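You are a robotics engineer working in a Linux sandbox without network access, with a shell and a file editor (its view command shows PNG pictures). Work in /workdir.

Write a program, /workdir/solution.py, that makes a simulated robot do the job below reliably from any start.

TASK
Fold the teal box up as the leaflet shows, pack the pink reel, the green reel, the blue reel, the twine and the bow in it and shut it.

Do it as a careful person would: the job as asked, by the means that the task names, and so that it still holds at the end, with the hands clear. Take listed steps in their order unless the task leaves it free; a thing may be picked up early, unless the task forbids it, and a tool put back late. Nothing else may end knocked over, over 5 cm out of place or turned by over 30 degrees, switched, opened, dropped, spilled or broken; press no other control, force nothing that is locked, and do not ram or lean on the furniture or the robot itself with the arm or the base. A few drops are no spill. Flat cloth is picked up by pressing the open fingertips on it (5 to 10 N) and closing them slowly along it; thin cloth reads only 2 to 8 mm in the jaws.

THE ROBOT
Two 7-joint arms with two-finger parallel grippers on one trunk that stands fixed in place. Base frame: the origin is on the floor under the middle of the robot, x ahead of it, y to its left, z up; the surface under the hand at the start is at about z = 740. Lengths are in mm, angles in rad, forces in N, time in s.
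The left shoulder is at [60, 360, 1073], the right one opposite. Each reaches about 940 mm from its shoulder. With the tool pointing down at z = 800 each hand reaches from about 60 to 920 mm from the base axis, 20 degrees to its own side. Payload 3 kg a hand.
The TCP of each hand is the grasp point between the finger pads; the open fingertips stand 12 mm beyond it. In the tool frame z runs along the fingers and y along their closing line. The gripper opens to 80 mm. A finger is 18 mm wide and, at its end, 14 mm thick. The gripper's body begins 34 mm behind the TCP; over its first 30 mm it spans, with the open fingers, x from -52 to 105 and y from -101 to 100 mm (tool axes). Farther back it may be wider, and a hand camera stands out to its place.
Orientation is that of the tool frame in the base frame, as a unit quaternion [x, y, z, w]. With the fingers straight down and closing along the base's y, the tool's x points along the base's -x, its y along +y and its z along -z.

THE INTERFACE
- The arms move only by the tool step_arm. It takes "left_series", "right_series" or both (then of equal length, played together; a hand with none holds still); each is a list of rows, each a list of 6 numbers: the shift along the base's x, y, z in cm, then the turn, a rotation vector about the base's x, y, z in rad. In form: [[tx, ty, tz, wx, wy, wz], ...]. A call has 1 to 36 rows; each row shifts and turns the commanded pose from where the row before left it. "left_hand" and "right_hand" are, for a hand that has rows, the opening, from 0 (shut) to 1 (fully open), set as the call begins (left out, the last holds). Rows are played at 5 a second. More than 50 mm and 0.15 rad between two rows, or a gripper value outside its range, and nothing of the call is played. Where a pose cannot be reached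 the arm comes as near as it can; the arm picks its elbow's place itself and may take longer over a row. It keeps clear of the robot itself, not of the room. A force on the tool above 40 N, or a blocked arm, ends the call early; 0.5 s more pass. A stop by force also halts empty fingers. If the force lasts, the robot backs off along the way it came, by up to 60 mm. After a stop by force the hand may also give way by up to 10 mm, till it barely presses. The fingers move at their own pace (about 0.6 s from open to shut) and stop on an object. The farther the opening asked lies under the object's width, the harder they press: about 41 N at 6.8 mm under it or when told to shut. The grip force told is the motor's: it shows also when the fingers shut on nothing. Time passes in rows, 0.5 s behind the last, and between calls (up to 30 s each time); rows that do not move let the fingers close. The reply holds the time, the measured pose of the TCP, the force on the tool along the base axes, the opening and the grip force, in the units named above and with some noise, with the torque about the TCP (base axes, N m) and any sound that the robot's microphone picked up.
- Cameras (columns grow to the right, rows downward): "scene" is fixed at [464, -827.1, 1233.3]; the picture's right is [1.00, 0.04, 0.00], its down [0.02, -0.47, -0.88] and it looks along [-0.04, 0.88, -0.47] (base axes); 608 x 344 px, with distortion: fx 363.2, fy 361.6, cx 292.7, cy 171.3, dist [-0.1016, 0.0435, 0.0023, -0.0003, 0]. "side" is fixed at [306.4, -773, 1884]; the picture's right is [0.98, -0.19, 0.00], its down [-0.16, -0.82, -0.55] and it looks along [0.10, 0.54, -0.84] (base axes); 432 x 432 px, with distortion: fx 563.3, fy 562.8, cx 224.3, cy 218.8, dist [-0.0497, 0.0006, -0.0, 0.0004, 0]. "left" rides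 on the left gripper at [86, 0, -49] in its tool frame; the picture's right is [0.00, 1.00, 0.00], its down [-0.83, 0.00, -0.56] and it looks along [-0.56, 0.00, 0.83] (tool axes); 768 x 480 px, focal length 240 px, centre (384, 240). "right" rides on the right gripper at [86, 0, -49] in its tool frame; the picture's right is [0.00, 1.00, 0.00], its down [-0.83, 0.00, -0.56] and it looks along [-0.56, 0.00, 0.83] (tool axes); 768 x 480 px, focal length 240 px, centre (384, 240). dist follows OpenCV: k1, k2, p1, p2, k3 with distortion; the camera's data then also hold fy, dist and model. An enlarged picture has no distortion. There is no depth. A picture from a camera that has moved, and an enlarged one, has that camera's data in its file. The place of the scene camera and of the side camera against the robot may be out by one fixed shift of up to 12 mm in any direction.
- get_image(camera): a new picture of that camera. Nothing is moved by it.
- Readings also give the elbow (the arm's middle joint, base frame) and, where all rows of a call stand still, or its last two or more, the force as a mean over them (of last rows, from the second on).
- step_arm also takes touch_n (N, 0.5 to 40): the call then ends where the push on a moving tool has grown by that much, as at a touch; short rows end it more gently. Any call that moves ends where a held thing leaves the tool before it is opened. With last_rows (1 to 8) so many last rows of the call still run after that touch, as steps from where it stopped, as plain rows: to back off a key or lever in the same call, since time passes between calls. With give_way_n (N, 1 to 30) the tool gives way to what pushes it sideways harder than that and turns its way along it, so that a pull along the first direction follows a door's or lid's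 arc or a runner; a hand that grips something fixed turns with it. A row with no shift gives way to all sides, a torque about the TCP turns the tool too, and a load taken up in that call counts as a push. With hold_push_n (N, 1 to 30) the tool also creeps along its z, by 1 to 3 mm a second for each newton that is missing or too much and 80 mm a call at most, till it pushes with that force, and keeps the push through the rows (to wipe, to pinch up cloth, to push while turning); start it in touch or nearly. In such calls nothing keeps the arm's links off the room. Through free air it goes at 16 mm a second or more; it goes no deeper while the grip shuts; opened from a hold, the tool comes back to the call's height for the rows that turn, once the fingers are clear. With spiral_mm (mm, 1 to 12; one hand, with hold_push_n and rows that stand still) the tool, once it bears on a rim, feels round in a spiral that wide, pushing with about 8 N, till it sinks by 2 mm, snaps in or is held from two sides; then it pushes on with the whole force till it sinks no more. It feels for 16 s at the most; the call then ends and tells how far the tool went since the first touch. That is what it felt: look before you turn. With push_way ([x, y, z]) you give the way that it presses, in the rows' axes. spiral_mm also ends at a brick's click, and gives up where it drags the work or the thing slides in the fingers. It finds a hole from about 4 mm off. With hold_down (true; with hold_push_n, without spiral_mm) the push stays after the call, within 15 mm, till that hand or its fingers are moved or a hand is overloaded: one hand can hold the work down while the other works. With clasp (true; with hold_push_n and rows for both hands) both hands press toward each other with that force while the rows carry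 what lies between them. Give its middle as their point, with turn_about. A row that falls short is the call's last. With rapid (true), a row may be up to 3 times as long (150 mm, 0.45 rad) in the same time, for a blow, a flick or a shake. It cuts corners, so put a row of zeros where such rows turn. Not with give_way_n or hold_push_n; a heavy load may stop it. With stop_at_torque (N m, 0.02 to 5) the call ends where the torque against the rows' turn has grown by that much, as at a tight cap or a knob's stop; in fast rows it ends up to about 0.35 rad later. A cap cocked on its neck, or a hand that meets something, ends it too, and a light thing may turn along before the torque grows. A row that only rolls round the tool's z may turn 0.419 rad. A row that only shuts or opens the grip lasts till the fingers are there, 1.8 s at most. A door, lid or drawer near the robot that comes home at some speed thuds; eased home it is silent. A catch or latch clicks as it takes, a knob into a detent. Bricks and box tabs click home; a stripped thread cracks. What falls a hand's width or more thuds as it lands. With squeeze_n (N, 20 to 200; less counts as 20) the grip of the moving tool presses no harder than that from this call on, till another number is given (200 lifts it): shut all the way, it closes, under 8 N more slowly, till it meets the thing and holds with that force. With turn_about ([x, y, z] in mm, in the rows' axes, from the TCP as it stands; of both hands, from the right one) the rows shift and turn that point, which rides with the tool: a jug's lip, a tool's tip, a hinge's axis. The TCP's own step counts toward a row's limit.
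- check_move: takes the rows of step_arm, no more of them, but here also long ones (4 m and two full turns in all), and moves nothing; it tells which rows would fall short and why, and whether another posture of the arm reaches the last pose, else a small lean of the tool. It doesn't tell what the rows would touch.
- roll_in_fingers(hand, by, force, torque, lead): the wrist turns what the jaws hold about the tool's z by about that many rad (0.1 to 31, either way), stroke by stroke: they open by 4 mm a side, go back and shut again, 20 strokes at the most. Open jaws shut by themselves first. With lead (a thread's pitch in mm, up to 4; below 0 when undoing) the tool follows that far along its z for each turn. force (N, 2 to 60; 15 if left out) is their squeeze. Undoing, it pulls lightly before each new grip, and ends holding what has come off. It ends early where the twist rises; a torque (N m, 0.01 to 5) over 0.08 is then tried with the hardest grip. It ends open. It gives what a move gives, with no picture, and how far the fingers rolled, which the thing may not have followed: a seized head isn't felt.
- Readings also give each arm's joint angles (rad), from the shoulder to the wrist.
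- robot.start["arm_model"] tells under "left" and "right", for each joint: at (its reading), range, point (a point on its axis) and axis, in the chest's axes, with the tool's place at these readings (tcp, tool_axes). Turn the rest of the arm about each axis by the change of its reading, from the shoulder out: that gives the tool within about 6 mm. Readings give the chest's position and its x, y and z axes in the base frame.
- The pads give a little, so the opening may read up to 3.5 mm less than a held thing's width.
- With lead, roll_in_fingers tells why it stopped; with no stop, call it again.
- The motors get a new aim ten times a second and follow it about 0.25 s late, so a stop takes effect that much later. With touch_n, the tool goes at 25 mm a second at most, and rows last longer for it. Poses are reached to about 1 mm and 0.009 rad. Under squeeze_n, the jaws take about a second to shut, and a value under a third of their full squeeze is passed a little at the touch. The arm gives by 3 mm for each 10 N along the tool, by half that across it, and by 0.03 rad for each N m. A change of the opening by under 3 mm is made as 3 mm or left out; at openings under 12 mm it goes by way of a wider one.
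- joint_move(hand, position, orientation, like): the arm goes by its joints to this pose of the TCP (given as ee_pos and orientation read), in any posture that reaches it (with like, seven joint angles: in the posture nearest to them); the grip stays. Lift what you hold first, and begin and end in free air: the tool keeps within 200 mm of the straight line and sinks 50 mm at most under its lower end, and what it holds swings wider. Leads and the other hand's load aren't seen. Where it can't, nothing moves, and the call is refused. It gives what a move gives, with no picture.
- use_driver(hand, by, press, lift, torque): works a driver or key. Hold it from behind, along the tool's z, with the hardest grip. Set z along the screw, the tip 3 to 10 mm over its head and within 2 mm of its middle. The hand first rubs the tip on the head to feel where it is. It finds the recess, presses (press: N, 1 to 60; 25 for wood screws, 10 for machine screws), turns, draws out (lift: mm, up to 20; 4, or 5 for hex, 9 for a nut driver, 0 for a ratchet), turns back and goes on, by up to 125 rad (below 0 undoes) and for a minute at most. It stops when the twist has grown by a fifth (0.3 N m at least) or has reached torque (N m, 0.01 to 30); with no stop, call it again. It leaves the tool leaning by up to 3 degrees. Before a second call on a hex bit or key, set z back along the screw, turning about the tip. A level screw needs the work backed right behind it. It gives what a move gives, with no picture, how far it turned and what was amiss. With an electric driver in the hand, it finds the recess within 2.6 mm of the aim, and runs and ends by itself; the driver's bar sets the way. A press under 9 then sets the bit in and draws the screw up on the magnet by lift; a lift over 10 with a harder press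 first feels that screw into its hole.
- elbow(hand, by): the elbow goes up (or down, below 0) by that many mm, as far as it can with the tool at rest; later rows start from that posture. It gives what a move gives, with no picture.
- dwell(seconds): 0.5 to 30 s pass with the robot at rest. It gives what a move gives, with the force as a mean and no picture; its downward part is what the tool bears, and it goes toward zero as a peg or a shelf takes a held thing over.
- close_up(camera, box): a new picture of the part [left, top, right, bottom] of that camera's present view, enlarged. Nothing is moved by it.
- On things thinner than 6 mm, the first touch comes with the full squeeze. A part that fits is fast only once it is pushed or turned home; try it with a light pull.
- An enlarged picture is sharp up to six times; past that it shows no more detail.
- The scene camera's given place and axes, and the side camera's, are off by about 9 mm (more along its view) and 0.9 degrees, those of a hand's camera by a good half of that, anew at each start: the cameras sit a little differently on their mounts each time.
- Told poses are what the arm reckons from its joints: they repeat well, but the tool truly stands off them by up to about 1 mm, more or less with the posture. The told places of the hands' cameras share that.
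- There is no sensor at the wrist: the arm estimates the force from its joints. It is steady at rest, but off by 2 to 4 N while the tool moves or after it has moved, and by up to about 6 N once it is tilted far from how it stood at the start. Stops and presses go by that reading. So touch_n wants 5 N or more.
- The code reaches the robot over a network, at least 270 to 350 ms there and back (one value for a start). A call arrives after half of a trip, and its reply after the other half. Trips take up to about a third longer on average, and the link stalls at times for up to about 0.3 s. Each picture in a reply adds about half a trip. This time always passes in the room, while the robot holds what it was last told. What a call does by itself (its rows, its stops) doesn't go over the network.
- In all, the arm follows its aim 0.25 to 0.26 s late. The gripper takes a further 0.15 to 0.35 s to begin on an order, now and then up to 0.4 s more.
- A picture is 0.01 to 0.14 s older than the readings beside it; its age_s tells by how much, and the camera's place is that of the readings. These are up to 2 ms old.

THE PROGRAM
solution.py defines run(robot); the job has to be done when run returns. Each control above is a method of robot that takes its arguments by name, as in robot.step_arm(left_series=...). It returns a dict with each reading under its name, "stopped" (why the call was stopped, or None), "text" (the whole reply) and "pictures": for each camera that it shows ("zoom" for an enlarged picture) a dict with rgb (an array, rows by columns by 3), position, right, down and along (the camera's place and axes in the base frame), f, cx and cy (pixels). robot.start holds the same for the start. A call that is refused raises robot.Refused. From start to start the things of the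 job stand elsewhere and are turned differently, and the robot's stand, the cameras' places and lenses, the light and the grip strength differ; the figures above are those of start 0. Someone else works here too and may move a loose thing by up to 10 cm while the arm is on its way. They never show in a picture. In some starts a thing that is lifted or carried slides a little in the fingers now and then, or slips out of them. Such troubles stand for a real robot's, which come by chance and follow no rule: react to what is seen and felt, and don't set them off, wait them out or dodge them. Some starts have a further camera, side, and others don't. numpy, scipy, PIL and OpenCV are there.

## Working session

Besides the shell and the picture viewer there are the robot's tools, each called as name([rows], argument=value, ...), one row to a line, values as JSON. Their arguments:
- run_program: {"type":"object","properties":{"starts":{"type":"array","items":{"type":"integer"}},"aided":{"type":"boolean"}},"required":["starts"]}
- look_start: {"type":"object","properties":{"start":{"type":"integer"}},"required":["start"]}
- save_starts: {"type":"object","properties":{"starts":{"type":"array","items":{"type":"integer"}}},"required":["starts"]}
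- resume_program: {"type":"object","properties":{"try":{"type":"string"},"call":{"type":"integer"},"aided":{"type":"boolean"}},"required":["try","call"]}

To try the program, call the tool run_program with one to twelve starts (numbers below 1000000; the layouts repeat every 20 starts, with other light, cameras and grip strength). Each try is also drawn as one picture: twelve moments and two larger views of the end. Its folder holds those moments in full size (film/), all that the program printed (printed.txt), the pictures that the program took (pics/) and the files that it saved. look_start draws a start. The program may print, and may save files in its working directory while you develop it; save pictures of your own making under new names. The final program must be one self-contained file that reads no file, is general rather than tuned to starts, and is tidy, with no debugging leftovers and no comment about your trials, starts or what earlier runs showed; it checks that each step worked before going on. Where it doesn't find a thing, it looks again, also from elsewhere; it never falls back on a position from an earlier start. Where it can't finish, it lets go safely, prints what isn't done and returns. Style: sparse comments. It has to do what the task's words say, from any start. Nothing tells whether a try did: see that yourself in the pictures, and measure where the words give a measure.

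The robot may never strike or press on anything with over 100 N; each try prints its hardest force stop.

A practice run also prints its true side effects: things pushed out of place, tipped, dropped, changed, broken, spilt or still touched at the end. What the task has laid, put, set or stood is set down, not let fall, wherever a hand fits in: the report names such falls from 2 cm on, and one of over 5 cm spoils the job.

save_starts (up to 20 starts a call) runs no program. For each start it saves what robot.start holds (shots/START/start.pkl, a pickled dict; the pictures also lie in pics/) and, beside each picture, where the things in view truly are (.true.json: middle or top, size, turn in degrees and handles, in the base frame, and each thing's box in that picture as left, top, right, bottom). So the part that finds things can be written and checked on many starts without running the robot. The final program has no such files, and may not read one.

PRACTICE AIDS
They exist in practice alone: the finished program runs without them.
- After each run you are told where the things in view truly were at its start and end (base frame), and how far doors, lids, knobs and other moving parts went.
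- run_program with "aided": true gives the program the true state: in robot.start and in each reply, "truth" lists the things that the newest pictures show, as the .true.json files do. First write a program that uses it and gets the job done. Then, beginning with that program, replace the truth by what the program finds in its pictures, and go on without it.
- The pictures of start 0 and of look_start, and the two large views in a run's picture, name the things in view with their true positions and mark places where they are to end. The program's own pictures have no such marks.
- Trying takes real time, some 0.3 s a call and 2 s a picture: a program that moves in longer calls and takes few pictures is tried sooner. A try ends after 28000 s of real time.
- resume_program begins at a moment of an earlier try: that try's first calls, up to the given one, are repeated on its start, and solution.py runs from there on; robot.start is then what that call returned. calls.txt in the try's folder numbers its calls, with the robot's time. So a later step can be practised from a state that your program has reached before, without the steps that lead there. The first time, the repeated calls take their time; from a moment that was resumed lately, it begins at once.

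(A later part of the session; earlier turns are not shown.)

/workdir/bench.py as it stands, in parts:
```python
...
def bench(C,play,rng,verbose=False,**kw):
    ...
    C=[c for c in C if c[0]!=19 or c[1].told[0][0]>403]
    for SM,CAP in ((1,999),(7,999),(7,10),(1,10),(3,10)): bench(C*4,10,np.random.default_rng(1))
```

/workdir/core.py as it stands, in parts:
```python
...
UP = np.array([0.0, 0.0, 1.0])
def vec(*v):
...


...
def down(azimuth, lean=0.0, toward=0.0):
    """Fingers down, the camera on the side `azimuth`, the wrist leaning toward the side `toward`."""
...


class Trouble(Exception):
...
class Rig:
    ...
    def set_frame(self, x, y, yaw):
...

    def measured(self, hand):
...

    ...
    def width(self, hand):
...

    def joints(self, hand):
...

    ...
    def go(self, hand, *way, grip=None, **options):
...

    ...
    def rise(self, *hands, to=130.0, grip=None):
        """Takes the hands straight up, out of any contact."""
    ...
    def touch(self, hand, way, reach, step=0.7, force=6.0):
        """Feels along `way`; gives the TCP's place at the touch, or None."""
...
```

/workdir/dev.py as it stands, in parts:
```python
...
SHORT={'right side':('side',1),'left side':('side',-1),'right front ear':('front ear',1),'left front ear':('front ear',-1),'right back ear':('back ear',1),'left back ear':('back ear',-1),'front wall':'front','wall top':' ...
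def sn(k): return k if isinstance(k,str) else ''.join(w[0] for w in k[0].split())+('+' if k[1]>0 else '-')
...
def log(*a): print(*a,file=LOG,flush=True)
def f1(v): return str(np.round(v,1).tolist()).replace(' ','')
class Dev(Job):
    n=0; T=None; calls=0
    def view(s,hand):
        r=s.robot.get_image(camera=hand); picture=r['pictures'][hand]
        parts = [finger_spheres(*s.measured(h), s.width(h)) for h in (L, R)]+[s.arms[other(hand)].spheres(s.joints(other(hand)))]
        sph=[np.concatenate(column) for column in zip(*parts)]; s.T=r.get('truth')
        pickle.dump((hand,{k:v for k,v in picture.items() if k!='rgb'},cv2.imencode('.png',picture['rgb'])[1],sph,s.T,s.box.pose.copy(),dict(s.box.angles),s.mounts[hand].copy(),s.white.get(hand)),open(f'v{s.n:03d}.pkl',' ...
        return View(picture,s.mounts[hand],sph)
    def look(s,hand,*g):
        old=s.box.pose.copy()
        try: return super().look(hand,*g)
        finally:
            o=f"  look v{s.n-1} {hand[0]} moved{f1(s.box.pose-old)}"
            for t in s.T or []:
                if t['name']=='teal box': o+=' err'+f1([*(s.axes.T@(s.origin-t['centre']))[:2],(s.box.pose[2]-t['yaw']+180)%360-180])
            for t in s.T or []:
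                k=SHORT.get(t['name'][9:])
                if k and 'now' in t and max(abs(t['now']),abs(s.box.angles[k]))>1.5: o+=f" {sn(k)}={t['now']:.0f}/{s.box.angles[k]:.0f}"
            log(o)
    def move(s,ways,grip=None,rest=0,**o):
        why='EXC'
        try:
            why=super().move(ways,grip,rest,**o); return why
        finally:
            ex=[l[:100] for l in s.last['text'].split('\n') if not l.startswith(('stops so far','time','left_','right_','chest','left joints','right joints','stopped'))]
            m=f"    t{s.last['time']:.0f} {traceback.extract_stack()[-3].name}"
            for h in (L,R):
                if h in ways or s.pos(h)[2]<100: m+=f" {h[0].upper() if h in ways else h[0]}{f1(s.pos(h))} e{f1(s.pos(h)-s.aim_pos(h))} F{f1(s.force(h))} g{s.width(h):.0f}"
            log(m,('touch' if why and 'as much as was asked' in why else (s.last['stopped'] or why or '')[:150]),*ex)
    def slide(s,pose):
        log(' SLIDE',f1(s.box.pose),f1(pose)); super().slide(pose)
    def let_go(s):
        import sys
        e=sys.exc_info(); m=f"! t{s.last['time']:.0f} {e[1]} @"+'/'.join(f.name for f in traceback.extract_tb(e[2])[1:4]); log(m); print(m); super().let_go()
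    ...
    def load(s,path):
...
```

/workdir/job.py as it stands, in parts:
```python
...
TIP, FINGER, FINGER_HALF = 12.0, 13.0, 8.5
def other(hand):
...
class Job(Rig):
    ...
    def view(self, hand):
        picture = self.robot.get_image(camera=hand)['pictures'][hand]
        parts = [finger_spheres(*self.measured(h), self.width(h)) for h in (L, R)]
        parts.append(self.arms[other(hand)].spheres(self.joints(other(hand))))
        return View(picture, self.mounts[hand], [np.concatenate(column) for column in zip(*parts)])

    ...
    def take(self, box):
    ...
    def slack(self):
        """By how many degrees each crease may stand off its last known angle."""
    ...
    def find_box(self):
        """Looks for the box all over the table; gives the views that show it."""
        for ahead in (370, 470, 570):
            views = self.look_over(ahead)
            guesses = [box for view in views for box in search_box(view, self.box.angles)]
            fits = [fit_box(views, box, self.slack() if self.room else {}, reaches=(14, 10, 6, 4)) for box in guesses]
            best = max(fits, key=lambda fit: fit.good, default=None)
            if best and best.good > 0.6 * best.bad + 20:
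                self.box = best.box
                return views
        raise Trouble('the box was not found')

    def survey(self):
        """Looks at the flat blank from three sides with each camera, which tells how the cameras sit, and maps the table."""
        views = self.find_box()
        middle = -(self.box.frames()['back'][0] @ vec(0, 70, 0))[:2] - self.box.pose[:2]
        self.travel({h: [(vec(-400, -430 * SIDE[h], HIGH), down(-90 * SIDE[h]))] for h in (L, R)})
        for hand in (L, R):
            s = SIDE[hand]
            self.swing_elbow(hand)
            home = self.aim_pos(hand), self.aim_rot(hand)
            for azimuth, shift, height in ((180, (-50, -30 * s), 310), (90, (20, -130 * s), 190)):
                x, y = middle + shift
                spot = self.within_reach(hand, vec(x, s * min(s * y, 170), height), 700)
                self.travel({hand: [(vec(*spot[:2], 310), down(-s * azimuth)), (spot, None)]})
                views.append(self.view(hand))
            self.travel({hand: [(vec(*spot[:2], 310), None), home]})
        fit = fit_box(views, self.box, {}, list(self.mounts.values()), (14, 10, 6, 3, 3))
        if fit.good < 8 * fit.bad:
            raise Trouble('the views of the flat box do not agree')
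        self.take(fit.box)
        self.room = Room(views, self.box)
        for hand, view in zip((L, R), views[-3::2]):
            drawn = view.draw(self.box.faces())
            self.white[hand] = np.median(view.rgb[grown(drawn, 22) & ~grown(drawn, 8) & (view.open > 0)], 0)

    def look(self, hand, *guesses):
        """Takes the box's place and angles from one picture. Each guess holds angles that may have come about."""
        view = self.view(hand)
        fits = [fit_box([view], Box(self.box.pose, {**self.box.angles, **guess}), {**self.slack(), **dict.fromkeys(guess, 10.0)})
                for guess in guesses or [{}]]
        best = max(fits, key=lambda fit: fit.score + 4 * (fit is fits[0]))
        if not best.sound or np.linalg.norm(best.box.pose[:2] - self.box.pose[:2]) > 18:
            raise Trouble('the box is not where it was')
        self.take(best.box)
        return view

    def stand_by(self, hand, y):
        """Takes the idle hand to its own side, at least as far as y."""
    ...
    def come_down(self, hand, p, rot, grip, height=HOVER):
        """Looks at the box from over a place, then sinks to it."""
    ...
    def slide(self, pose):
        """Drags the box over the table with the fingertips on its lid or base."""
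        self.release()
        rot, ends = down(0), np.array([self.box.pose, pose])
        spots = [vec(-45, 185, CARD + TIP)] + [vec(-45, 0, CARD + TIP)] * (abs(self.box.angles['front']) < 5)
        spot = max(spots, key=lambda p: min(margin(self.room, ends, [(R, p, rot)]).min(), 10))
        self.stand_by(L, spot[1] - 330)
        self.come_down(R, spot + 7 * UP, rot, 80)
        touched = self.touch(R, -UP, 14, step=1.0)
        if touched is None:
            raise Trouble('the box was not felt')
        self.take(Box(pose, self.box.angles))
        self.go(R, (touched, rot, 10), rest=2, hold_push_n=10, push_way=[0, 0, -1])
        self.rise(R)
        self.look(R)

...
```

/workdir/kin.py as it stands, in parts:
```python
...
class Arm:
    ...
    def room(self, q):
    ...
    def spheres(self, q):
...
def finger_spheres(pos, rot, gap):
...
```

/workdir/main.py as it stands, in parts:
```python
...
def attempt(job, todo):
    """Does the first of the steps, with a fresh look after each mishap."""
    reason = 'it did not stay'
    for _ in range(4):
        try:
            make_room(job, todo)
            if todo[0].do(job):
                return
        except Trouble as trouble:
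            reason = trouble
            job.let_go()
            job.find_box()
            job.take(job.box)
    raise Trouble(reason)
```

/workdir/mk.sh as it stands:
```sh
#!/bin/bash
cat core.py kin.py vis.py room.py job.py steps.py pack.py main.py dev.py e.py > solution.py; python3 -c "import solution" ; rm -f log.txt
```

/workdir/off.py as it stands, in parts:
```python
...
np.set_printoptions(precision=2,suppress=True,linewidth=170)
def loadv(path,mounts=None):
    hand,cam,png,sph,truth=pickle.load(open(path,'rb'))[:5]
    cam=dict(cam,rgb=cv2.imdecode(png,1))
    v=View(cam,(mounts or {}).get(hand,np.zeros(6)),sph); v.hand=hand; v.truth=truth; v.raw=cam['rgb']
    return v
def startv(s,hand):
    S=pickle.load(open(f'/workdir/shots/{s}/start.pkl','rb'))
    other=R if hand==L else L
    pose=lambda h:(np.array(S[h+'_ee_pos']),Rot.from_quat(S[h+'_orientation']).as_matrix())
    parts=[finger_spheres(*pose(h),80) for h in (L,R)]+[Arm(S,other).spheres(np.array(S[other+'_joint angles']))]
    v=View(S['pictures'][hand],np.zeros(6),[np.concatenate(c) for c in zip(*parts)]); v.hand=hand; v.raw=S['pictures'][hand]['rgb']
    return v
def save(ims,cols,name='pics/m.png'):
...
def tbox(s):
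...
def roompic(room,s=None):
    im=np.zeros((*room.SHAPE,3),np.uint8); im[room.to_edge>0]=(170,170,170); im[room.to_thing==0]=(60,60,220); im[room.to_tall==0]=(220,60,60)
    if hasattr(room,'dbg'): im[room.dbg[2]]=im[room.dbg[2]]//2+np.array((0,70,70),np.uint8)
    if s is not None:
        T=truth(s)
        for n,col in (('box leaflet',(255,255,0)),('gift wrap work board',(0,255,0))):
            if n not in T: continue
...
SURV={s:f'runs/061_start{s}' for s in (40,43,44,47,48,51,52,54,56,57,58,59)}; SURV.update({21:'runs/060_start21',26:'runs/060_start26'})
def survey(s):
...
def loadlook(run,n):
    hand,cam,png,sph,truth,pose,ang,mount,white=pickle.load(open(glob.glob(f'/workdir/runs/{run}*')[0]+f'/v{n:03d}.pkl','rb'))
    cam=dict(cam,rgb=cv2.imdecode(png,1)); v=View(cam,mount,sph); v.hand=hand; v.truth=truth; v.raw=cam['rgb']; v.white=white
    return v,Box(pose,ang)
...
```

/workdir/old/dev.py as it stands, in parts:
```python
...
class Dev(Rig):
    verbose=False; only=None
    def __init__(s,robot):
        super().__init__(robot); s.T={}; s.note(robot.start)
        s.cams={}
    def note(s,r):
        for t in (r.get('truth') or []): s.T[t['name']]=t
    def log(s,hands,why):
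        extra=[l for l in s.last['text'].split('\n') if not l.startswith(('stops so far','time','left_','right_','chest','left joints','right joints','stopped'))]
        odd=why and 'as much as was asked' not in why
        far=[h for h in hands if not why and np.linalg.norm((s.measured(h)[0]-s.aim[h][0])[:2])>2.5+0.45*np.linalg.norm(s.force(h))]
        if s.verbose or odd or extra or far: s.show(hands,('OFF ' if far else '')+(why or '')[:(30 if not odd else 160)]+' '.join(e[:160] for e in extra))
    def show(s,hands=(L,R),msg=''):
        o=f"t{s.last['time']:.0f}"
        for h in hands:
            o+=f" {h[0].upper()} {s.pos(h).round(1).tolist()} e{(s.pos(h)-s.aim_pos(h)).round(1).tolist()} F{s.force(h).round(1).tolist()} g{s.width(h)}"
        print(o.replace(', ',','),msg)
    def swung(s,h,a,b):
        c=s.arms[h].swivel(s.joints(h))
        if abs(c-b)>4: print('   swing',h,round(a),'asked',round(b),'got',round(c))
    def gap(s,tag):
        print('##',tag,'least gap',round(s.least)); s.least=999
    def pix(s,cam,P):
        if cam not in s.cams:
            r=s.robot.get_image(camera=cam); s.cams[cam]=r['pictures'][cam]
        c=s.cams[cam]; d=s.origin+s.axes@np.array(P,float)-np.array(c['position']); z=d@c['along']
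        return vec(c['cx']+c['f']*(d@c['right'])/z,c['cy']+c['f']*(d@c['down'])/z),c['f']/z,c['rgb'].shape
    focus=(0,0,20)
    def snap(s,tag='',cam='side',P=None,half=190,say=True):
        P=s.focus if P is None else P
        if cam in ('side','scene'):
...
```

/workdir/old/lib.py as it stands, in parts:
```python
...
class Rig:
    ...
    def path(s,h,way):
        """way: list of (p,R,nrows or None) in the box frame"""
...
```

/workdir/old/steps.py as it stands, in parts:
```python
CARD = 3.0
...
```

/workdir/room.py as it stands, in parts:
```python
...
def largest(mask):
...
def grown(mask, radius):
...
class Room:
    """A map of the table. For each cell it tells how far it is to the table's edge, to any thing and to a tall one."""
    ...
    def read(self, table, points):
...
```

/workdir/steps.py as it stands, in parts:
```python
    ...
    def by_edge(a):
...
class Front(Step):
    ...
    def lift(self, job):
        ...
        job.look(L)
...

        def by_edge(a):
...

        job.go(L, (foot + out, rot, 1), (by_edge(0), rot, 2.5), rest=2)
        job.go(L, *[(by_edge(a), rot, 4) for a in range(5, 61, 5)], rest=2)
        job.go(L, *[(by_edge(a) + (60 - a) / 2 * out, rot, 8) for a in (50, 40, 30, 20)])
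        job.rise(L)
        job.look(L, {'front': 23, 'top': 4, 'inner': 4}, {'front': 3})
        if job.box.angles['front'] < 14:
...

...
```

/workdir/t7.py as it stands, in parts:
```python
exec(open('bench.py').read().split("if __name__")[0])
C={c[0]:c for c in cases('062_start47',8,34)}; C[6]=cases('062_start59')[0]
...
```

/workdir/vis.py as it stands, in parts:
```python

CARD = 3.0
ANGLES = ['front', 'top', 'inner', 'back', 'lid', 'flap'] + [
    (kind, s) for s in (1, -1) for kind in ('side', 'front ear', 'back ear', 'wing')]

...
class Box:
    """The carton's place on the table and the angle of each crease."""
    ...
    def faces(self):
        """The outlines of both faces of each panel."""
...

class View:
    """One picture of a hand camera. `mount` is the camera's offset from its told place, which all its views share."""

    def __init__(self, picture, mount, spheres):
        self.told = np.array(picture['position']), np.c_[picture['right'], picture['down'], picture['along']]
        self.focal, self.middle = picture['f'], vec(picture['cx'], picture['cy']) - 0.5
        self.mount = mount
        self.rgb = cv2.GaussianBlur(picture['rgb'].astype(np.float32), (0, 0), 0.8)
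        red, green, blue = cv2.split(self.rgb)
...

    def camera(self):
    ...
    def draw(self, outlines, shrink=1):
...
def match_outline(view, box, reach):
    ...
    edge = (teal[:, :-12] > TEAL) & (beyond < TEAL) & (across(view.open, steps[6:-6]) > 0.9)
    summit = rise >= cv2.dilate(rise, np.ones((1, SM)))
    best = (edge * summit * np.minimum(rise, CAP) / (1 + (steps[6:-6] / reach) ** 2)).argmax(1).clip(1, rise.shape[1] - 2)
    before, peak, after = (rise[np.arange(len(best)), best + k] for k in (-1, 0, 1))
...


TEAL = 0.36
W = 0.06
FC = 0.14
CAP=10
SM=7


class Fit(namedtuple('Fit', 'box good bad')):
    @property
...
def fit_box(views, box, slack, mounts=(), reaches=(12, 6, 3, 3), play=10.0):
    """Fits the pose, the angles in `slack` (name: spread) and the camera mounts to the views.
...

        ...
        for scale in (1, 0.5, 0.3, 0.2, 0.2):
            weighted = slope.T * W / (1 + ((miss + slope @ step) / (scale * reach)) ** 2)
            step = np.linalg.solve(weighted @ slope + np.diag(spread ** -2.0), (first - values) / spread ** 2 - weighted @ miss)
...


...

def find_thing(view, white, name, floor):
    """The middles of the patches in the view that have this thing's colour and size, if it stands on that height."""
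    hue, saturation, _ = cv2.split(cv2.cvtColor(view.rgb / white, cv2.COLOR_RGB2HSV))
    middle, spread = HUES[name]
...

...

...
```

View /workdir/pics/m.png

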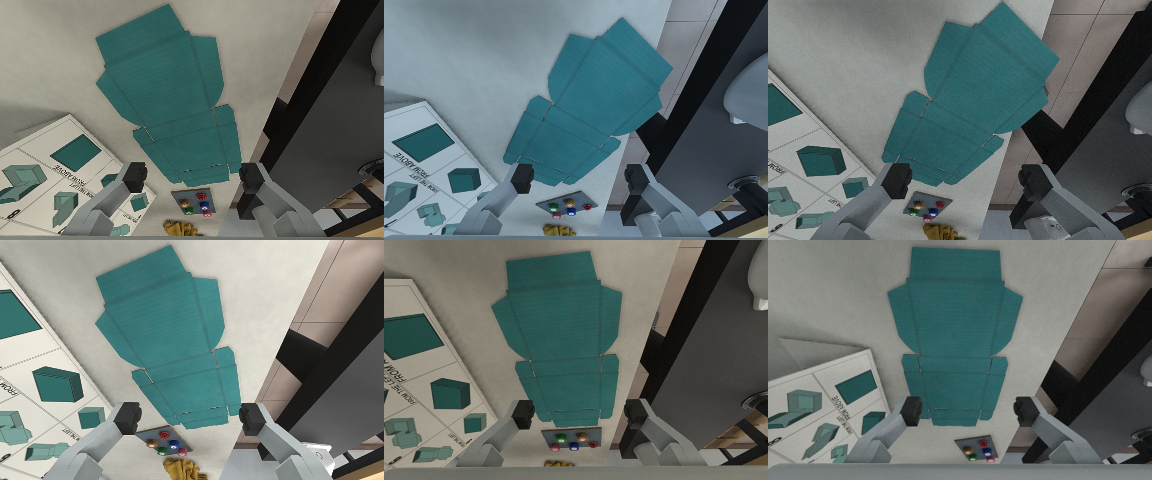

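```bash
cd /workdir; python3 - <<'E'
import re
s=open('vis.py').read()
s=s.replace('''class View:
    """One picture of a hand camera. `mount` is the camera's offset from its told place, which all its views share."""

    def __init__(self, picture, mount, spheres):
''','''def white_of(rgb):
    """The tint of the bright grey parts of a picture, of which the table is the largest."""
    _, saturation, value = cv2.split(cv2.cvtColor(rgb, cv2.COLOR_RGB2HSV))
    grey = saturation <= max(70, np.percentile(saturation, 30))
    colour = np.median(rgb[grey & (value >= np.percentile(value[grey], 35)) & (value < 250)], 0)
    return (colour / colour[1]).astype(np.float32)


class View:
    """One picture of a hand camera. `mount` is the camera's offset from its told place, which all its views share."""

    def __init__(self, picture, mount, white, spheres):
''')
s=s.replace("cv2.GaussianBlur(picture['rgb'].astype(np.float32), (0, 0), 0.8)","cv2.GaussianBlur(picture['rgb'] / white, (0, 0), 0.8)")
s=s.replace("""    summit = rise >= cv2.dilate(rise, np.ones((1, SM)))
    best = (edge * summit * np.minimum(rise, CAP) /""","""    edge = (cv2.dilate(edge.astype(np.uint8), np.ones((1, 5))) > 0) & (rise >= cv2.dilate(rise, np.ones((1, 5))))
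    best = (edge * np.minimum(rise, 10) /""")
s=s.replace("TEAL = 0.36\nW = 0.06\nFC = 0.14\nCAP=10\nSM=7\n\n\n","").replace("CARD = 3.0\n","CARD = 3.0\nTEAL = 0.31\n").replace("> FC)","> 0.12)").replace("slope.T * W /","0.06 * slope.T /")
s=s.replace("def find_thing(view, white, name, floor)","def find_thing(view, name, floor)").replace("view.rgb / white, cv2.COLOR_RGB2HSV","view.rgb, cv2.COLOR_RGB2HSV")
open('vis.py','w').write(s)
s=open('off.py').read()
s=s.replace("v=View(cam,(mounts or {}).get(hand,np.zeros(6)),sph)","v=View(cam,(mounts or {}).get(hand,np.zeros(6)),whitefor(path,hand),sph)")
s=s.replace("def loadv(","""def whitefor(path,hand):
    return white_of(cv2.imdecode(pickle.load(open(path[:-8]+('v000.pkl' if hand==L else 'v001.pkl'),'rb'))[2],1))
def loadv(""")
s=s.replace("v=View(cam,mount,sph); v.hand","v=View(cam,mount,white if white is not None and white[1]==1 else whitefor(glob.glob(f'/workdir/runs/{run}*')[0]+'/v000.pkl',hand),sph); v.hand")
s=s.replace("View(S['pictures'][hand],np.zeros(6),[","View(S['pictures'][hand],np.zeros(6),white_of(S['pictures'][hand]['rgb']),[")
open('off.py','w').write(s)
s=open('bench.py').read()
s=s[:s.index("    for SM,CAP in")]+"    for TEAL in (.27,.31,.35): bench(C*4,10,np.random.default_rng(1))\n"
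open('bench.py','w').write(s)
E
time python3 bench.py; cat > t8.py <<'E'
exec(open('off.py').read())
ims=[];C={}
for s in SURV:
    vs,box,q,m=survey(s); o=''
    for v in (vs[3],vs[5]):
        d=v.draw(box.faces()); tab=np.median(v.rgb[grown(d,22)&~grown(d,8)&(v.open>0)],0); ins=v.teal[~grown(d==0,4)&(v.open>0)]
        o+=f' | tab{(tab/tab[1])[::2]} t{np.percentile(ins,5):.2f}'
    e=box.pose-tbox(s).pose
    print(s,f'{q:.2f}',e,o); room=Room(vs,box); ims.append(roompic(room,s)); C[s]=(room.__dict__,box.pose,m)
save(ims,5); pickle.dump(C,open('rooms.pkl','wb'))
E
python3 t8.py
```

```text
rms [1.31 0.92 0.34] max [7.51 3.08 1.51] share [0.46 0.78 0.92] front ear:0.2±2.8 side:-0.4±1.8 back ear:0.1±2.5 top:-2.5±1.9 front:1.1±2.7
rms [1.32 0.93 0.34] max [7.7  3.08 1.49] share [0.46 0.77 0.91] front ear:0.2±2.8 side:-0.4±1.7 back ear:0.1±2.5 top:-2.5±1.9 front:1.1±2.7
rms [1.35 0.93 0.34] max [7.72 3.11 1.48] share [0.41 0.77 0.9 ] front ear:0.2±2.8 side:-0.5±1.8 back ear:0.1±2.5 top:-2.5±1.9 front:1.2±2.7
40 0.98 [-0.57  0.62  0.09]  | tab[1.01 0.98] t0.45 | tab[1.02 0.98] t0.44
43 0.97 [-1.21  0.09  0.54]  | tab[1.04 0.98] t0.44 | tab[1.01 0.98] t0.46
44 0.96 [ 1.33 -0.35  0.24]  | tab[1.04 0.98] t0.44 | tab[1.03 0.97] t0.43
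47 0.99 [-0.81  0.14  0.6 ]  | tab[1.01 0.99] t0.44 | tab[1.02 0.98] t0.43
48 0.97 [ 0.11 -0.11 -0.34]  | tab[1.03 0.96] t0.45 | tab[1.01 0.99] t0.44
51 0.98 [-0.52 -0.11  0.38]  | tab[1.01 0.98] t0.44 | tab[1.01 0.99] t0.44
52 0.98 [ 0.72 -0.08  0.39]  | tab[1.02 0.96] t0.44 | tab[1.02 0.97] t0.44
54 0.98 [-0.62 -0.58 -0.  ]  | tab[1.02 0.97] t0.44 | tab[1.02 0.99] t0.43
56 0.95 [ 1.89  0.26 -0.12]  | tab[1.02 1.  ] t0.43 | tab[1.02 0.98] t0.44
57 0.98 [-0.31 -0.09  0.15]  | tab[1.02 0.99] t0.43 | tab[1.01 0.99] t0.44
58 0.98 [ 0.04 -0.13 -0.53]  | tab[1.   0.98] t0.44 | tab[1.01 0.97] t0.44
59 0.98 [-0.06 -0.3   0.34]  | tab[1.01 0.99] t0.43 | tab[1.02 0.97] t0.44
21 0.98 [ 0.07 -0.02 -0.3 ]  | tab[1.02 0.98] t0.43 | tab[1.02 0.98] t0.44
26 0.97 [-0.75  0.32 -0.03]  | tab[1.02 0.99] t0.44 | tab[1.02 0.98] t0.43
real	0m21.156s
user	0m20.966s
sys	0m0.371s
```

View /workdir/pics/m.png

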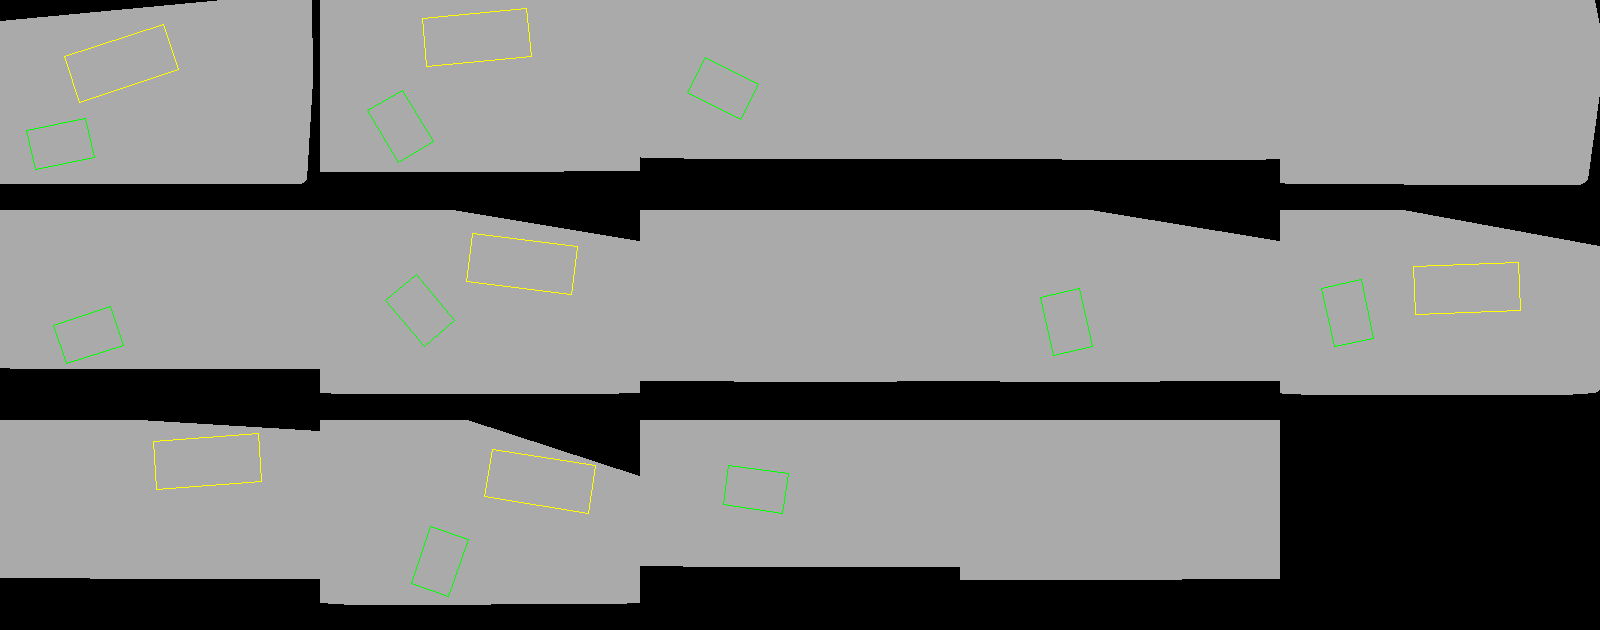

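```bash
cd /workdir; sed -i 's/room.to_thing==0/room.to_thing<=0/; s/room.to_tall==0/room.to_tall<=0/' off.py; python3 - <<'E'
s=open('job.py').read()
s=s.replace("""        picture = self.robot.get_image(camera=hand)['pictures'][hand]
""","""        self.last = self.robot.dwell(seconds=0.5)
        picture = self.robot.get_image(camera=hand)['pictures'][hand]
        if hand not in self.white:
            self.white[hand] = white_of(picture['rgb'])
""").replace("View(picture, self.mounts[hand], [","View(picture, self.mounts[hand], self.white[hand], [")
s=s[:s.index("        for hand, view in zip((L, R), views[-3::2])")]+s[s.index("\n    def look(self"):]
s=s.replace("""        fits = [fit_box([view], Box(self.box.pose, {**self.box.angles, **guess}), {**self.slack(), **dict.fromkeys(guess, 10.0)})
                for guess in guesses or [{}]]
        best = max(fits, key=lambda fit: fit.score + 4 * (fit is fits[0]))
        if not best.sound or np.linalg.norm(best.box.pose[:2] - self.box.pose[:2]) > 18:
            raise Trouble('the box is not where it was')
        self.take(best.box)
        return view
""","""        fits = [fit_box([view], Box(self.box.pose, {**self.box.angles, **guess}), {**self.slack(), **dict.fromkeys(guess, 10.0)},
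                        reaches=reaches) for guess in guesses or [{}] for reaches in ((5, 3, 3), (14, 9, 5, 3))]
        best = max(fits, key=lambda fit: fit.score + 5 * (fit is fits[0]))
        if best.sound and np.linalg.norm(best.box.pose[:2] - self.box.pose[:2]) < 18:
            self.take(best.box)
        elif guesses or not self.holding:
            raise Trouble('the box is not where it was')
        return view
""")
a=s.index("        rot, ends = down(0)"); b=s.index("    def let_go")
s=s[:a]+"""        rot, spot = down(90), vec(-28, 114, CARD + TIP)
        self.stand_by(L, -200)
        self.come_down(R, spot + 7 * UP, rot, 80)
        touched = self.touch(R, -UP, 14, step=1.0)
        if touched is None:
            raise Trouble('the box was not felt')
        self.set_frame(*pose)
        self.go(R, (touched, rot, 10), rest=2, hold_push_n=10, push_way=[0, 0, -1])
        self.rise(R)
        self.find_box()

"""+s[b:]
s=s.replace("""                self.box = best.box
                return views""","""                self.take(best.box)
                return views""")
s=s.replace("""        views = self.find_box()
        middle""","""        views = self.find_box()
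        self.set_frame(0, 0, 180)
        middle""")
open('job.py','w').write(s)
s=open('main.py').read()
s=s.replace("            job.take(job.box)\n","")
open('main.py','w').write(s)
s=open('dev.py').read()
a=s.index("    def view(s,hand):"); b=s.index("    def look(")
s=s[:a]+'''    def __init__(s,robot):
        super().__init__(robot)
        class P:
            Refused=robot.Refused; start=robot.start
            def __getattr__(_,k): return getattr(robot,k)
            def get_image(_,camera):
                s.shot=robot.get_image(camera=camera); return s.shot
        s.robot=P()
    def view(s,hand):
        v=super().view(hand); picture=s.shot['pictures'][hand]; s.T=s.shot.get('truth')
        parts = [finger_spheres(*s.measured(h), s.width(h)) for h in (L, R)]+[s.arms[other(hand)].spheres(s.joints(other(hand)))]
        sph=[np.concatenate(column) for column in zip(*parts)]
        pickle.dump((hand,{k:v for k,v in picture.items() if k!='rgb'},cv2.imencode('.png',picture['rgb'])[1],sph,s.T,s.box.pose.copy(),dict(s.box.angles),s.mounts[hand].copy(),s.white.get(hand)),open(f'v{s.n:03d}.pkl','wb')); s.n+=1
        return v
    def find_box(s):
        old=s.box.pose.copy(); r=super().find_box(); s.note(f"  find v{s.n-1} moved{f1(s.box.pose-old)}"); return r
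    def note(s,o):
        for t in s.T or []:
            if t['name']=='teal box': o+=' err'+f1([*(s.axes.T@(s.origin-t['centre']))[:2],(s.box.pose[2]-t['yaw']+180)%360-180])
        for t in s.T or []:
            k=SHORT.get(t['name'][9:])
            if k and 'now' in t and max(abs(t['now']),abs(s.box.angles[k]))>1.5: o+=f" {sn(k)}={t['now']:.0f}/{s.box.angles[k]:.0f}"
        log(o)
    def look(s,hand,*g):
        old=s.box.pose.copy()
        try: return super().look(hand,*g)
        finally: s.note(f"  look v{s.n-1} {hand[0]} moved{f1(s.box.pose-old)}")
'''+s[s.index("    def move(s"):]
s=s.replace("log(' SLIDE',f1(s.box.pose),f1(pose)); super().slide(pose)","log(' SLIDE',f1(s.box.pose),f1(pose)); super().slide(pose); log(' SLID',f1(s.box.pose))")
open('dev.py','w').write(s)
s=open('steps.py').read()
s=s.replace("for a in range(5, 61, 5)], rest=2)","for a in range(5, 71, 5)], rest=2)").replace("(by_edge(a) + (60 - a) / 2 * out, rot, 8) for a in (50, 40, 30, 20)","(by_edge(a) + (70 - a) / 2 * out, rot, 8) for a in (60, 50, 40, 30, 20)")
s=s.replace("job.look(L, {'front': 23, 'top': 4, 'inner': 4}, {'front': 3})","job.look(L, {'front': 23, 'top': 7}, {'front': 16, 'top': 7}, {'front': 30, 'top': 7}, {'front': 3})")
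open('steps.py','w').write(s)
E
./mk.sh; python3 t8.py >/dev/null; grep -n "lift" runs/062_start47/log.txt | cut -c1-200
```

```text
94:    t318 lift L[-26.1,-196.1,13.3] e[-0.1,-2.2,0.3] F[0.2,-5.4,1.8] g0 r[38.0,89.3,15.2] e[-1.8,0.3,-0.2] F[-0.6,4.9,19.2] g80 
95:    t328 lift L[-26.0,-144.0,97.0] e[-0.0,-1.0,0.7] F[-1.0,-5.1,4.0] g0 r[38.0,89.4,15.2] e[-1.8,0.4,-0.2] F[-0.7,5.1,19.4] g80 
96:    t331 lift L[-26.1,-206.6,47.1] e[-0.1,0.1,0.3] F[-0.9,0.4,0.4] g0 r[38.0,89.4,15.2] e[-1.8,0.4,-0.2] F[-0.6,5.0,19.0] g80 
97:    t333 lift L[-25.1,-207.1,130.2] e[0.9,-0.4,0.2] F[-0.8,1.2,0.8] g0 r[38.0,89.4,15.2] e[-1.8,0.4,-0.2] F[-0.8,4.8,18.7] g80 
```

View /workdir/pics/m.png

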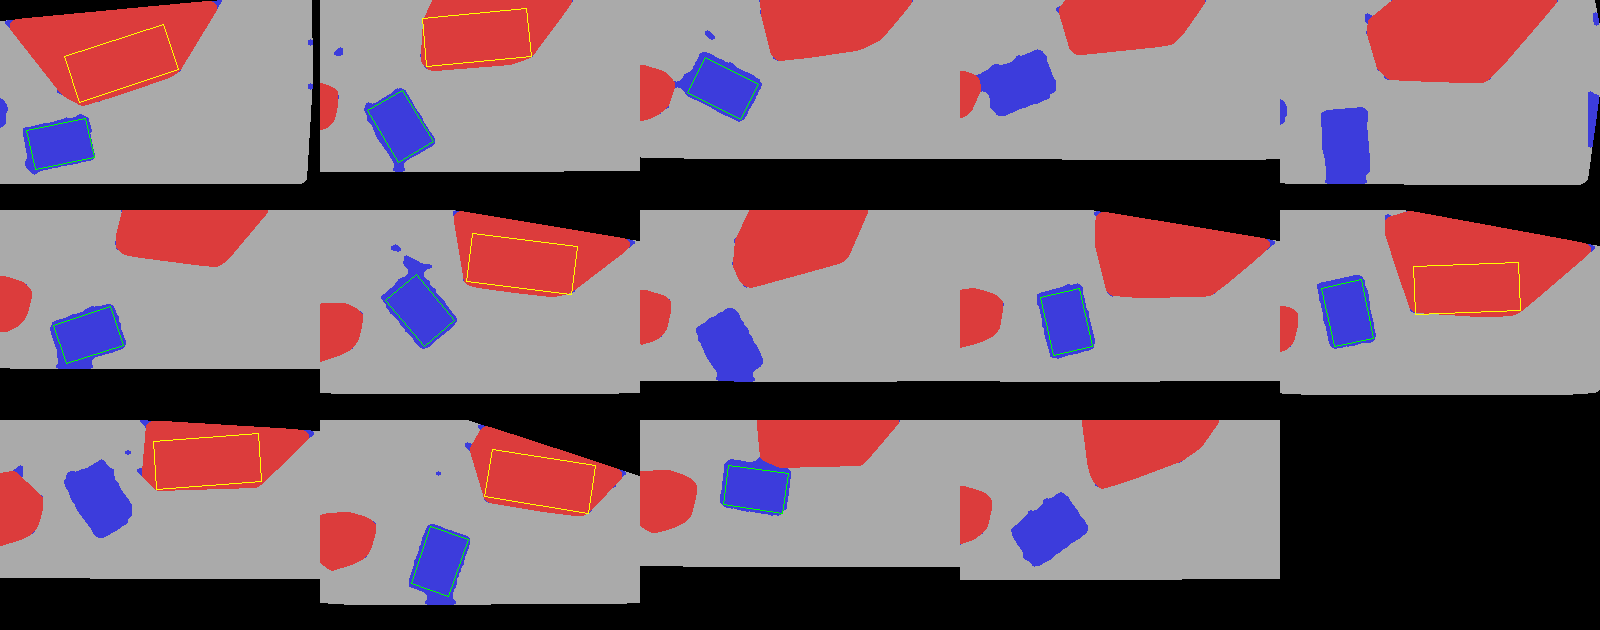

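run_program(starts=[44,47], aided=true)

```text
start 44: the program ran to its end; ended at 1123 s after 475 calls; force stops 1, the hardest at 40 N; side effects: none; picture: runs/063_start44/film.png
truly, at the start (base frame, mm): teal box middle [536.0, -190.0, 741.0], turned 147.0 degrees; pink reel middle [636.0, 279.0, 757.0], turned 153.0 degrees; teal box inside top [535.0, -191.0, 743.0], turned 147.0 degrees; green reel middle [689.0, 205.0, 757.0], turned 153.0 degrees; blue reel middle [598.0, 204.0, 757.0], turned 153.0 degrees; twine middle [651.0, 130.0, 757.0], turned 153.0 degrees; bow middle [560.0, 129.0, 757.0], turned 153.0 degrees; gift wrap work board middle [634.0, 186.0, 744.0], turned 153.0 degrees; teal box left side middle [629.0, -249.0, 741.0], turned to 0.0 degrees (shut 90.0, open 0.0); teal box left back ear middle [572.0, -337.0, 741.0], turned to 0.0 degrees (shut 90.0, open 0.0); teal box left front ear middle [687.0, -159.0, 741.0], turned to -0.0 degrees (shut 90.0, open 0.0); box leaflet middle [887.0, -214.0, 873.0], turned -81.0 degrees; teal box back wall middle [480.0, -279.0, 741.0], turned to -0.0 degrees (shut 90.0, open 0.0); teal box front wall middle [593.0, -101.0, 741.0], turned to -0.0 degrees (shut 90.0, open 0.0); teal box wall top middle [608.0, -79.0, 741.0], turned to -0.0 degrees (shut 90.0, open 0.0); yellow t-shirt middle [602.0, 509.0, 770.0], its own corners (two of the hem, then the upper outer ends) [[571.0, 496.0, 751.0], [596.0, 492.0, 741.0], [661.0, 424.0, 741.0], [578.0, 609.0, 742.0]], the middle of its top edge [647.0, 526.0, 742.0], 22% lying open
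truly, at the end (base frame, mm): teal box middle [543.0, -98.0, 741.0], turned -177.0 degrees; pink reel middle [636.0, 279.0, 757.0], turned 153.0 degrees; teal box inside top [543.0, -99.0, 743.0], turned -177.0 degrees; green reel middle [689.0, 205.0, 757.0], turned 153.0 degrees; blue reel middle [598.0, 204.0, 757.0], turned 153.0 degrees; twine middle [651.0, 130.0, 757.0], turned 153.0 degrees; bow middle [560.0, 129.0, 757.0], turned 153.0 degrees; teal box right lid wing middle [474.0, -310.0, 760.0], turned to 94.2 degrees (shut 90.0, open 0.0); teal box right back ear middle [487.0, -178.0, 765.0], turned to 92.2 degrees (shut 90.0, open 0.0); teal box lid middle [555.0, -303.0, 741.0], turned to -0.0 degrees (shut 90.0, open 0.0); teal box lid flap middle [560.0, -391.0, 756.0], turned to 49.7 degrees (shut 90.0, open 0.0); teal box back wall middle [549.0, -203.0, 741.0], turned to -0.0 degrees (shut 90.0, open 0.0); teal box left lid wing middle [635.0, -301.0, 760.0], turned to 95.0 degrees (shut 90.0, open 0.0); teal box right side middle [456.0, -103.0, 765.0], turned to 88.8 degrees (shut 90.0, open 0.0); teal box left back ear middle [608.0, -171.0, 765.0], turned to 93.2 degrees (shut 90.0, open 0.0); teal box wall top middle [538.0, -19.0, 789.0], turned to 82.3 degrees (shut 90.0, open 0.0)
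truly, parts that move: teal box left side turns from 90 (shut) to 0 (open) degrees: 0 at the start, 0 to 153.7 on the way, 88.8 at the end; teal box left back ear turns from 90 (shut) to 0 (open) degrees: 0 at the start, -51.1 to 172 on the way, 93.2 at the end; teal box left front ear turns from 90 (shut) to 0 (open) degrees: -0 at the start, -51.2 to 171.8 on the way, 89.6 at the end; teal box back wall turns from 90 (shut) to 0 (open) degrees: -0 at the start, -0.2 to -0 on the way, -0 at the end; teal box front wall turns from 90 (shut) to 0 (open) degrees: -0 at the start, -0 to 90.7 on the way, 89.4 at the end; teal box wall top turns from 90 (shut) to 0 (open) degrees: -0 at the start, -0 to 98.5 on the way, 82.3 at the end; teal box right back ear turns from 90 (shut) to 0 (open) degrees: 0 at the start, -70.3 to 170.4 on the way, 92.2 at the end; teal box right side turns from 90 (shut) to 0 (open) degrees: 0 at the start, 0 to 158.9 on the way, 88.8 at the end
! t151 a hand met more force than it should @do/hold/release
! t372 there is no room @make_room
! t455 there is no room @make_room
! t1111 the box is not where it was @do/hold/come_down
TROUBLE an arm did not get where it was sent t1122 ['    self.travel({h: [(vec(*self.pos(h)[:2], HIGH), None), (vec(-ahead, -200 * SIDE[h], HIGH), down(0))] for h in (L, R)},', '                {L: 80, R: 80})', '  File "solution.py", line 155, in travel']

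start 47: the program ran to its end; ended at 819 s after 354 calls; force stops 0; side effects: none; picture: runs/063_start47/film.png
truly, at the start (base frame, mm): teal box middle [539.0, -32.0, 741.0], turned -163.0 degrees; pink reel middle [584.0, 337.0, 757.0], turned -158.0 degrees; teal box inside top [540.0, -34.0, 743.0], turned -163.0 degrees; green reel middle [674.0, 328.0, 757.0], turned -158.0 degrees; blue reel middle [616.0, 259.0, 757.0], turned -158.0 degrees; twine middle [706.0, 250.0, 757.0], turned -158.0 degrees; bow middle [648.0, 181.0, 757.0], turned -158.0 degrees; teal box right side middle [434.0, -65.0, 741.0], turned to 0.0 degrees (shut 90.0, open 0.0); teal box right front ear middle [402.0, 37.0, 741.0], turned to -0.0 degrees (shut 90.0, open 0.0); teal box front wall middle [508.0, 68.0, 741.0], turned to -0.0 degrees (shut 90.0, open 0.0); teal box right back ear middle [466.0, -165.0, 741.0], turned to 0.0 degrees (shut 90.0, open 0.0); teal box back wall middle [571.0, -132.0, 741.0], turned to -0.0 degrees (shut 90.0, open 0.0); teal box wall top middle [500.0, 94.0, 741.0], turned to -0.0 degrees (shut 90.0, open 0.0); teal box inner wall middle [492.0, 119.0, 741.0], turned to 0.0 degrees (shut 90.0, open 0.0); teal box left side middle [645.0, 1.0, 741.0], turned to 0.0 degrees (shut 90.0, open 0.0); teal box left front ear middle [612.0, 103.0, 741.0], turned to -0.0 degrees (shut 90.0, open 0.0)
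truly, at the end (base frame, mm): teal box middle [512.0, -40.0, 741.0], turned -173.0 degrees; pink reel middle [584.0, 337.0, 757.0], turned -158.0 degrees; teal box inside top [512.0, -41.0, 743.0], turned -173.0 degrees; green reel middle [674.0, 328.0, 757.0], turned -158.0 degrees; blue reel middle [616.0, 259.0, 757.0], turned -158.0 degrees; twine middle [706.0, 250.0, 757.0], turned -158.0 degrees; bow middle [648.0, 181.0, 757.0], turned -158.0 degrees; teal box right back ear middle [421.0, -151.0, 764.0], turned to -34.1 degrees (shut 90.0, open 0.0); teal box right lid wing middle [437.0, -258.0, 742.0], turned to 0.1 degrees (shut 90.0, open 0.0); teal box right side middle [425.0, -50.0, 765.0], turned to 86.4 degrees (shut 90.0, open 0.0); teal box inner wall middle [494.0, 117.0, 755.0], turned to -1.2 degrees (shut 90.0, open 0.0); teal box right front ear middle [445.0, 30.0, 767.0], turned to 93.0 degrees (shut 90.0, open 0.0); teal box wall top middle [497.0, 91.0, 749.0], turned to 4.6 degrees (shut 90.0, open 0.0); teal box back wall middle [524.0, -144.0, 741.0], turned to 0.0 degrees (shut 90.0, open 0.0); teal box lid middle [536.0, -244.0, 741.0], turned to -0.0 degrees (shut 90.0, open 0.0); teal box front wall middle [500.0, 65.0, 745.0], turned to 8.4 degrees (shut 90.0, open 0.0)
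truly, parts that move: teal box right side turns from 90 (shut) to 0 (open) degrees: 0 at the start, 0 to 158.6 on the way, 86.4 at the end; teal box right front ear turns from 90 (shut) to 0 (open) degrees: -0 at the start, -68.9 to 171.5 on the way, 93 at the end; teal box front wall turns from 90 (shut) to 0 (open) degrees: -0 at the start, -0 to 9.4 on the way, 8.4 at the end; teal box right back ear turns from 90 (shut) to 0 (open) degrees: 0 at the start, -68.9 to 0 on the way, -34.1 at the end; teal box back wall turns from 90 (shut) to 0 (open) degrees: -0 at the start, -0 to 0.2 on the way, 0 at the end; teal box wall top turns from 90 (shut) to 0 (open) degrees: -0 at the start, -0 to 4.6 on the way, 4.6 at the end; teal box inner wall turns from 90 (shut) to 0 (open) degrees: 0 at the start, -1.3 to 0 on the way, -1.2 at the end; teal box left side turns from 90 (shut) to 0 (open) degrees: 0 at the start, 0 to 152.2 on the way, 85.9 at the end
! t133 there is no room @make_room
! t431 the front wall did not rise @do/lift
! t554 the box is not where it was @do/look/look
! t678 the box is not where it was @do/look/look
! t802 the box is not where it was @do/look/look
TROUBLE the box is not where it was t819 ['                ~~~~^^^^^^^^^^^', "    g.save(n0+k); log('STEP',n0+k,todo[k].name,'t%.0f'%g.last['time'],f1(g.box.pose)); attempt(g,todo[k:])", '  File "solution.py", line 1154, in attempt']
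```

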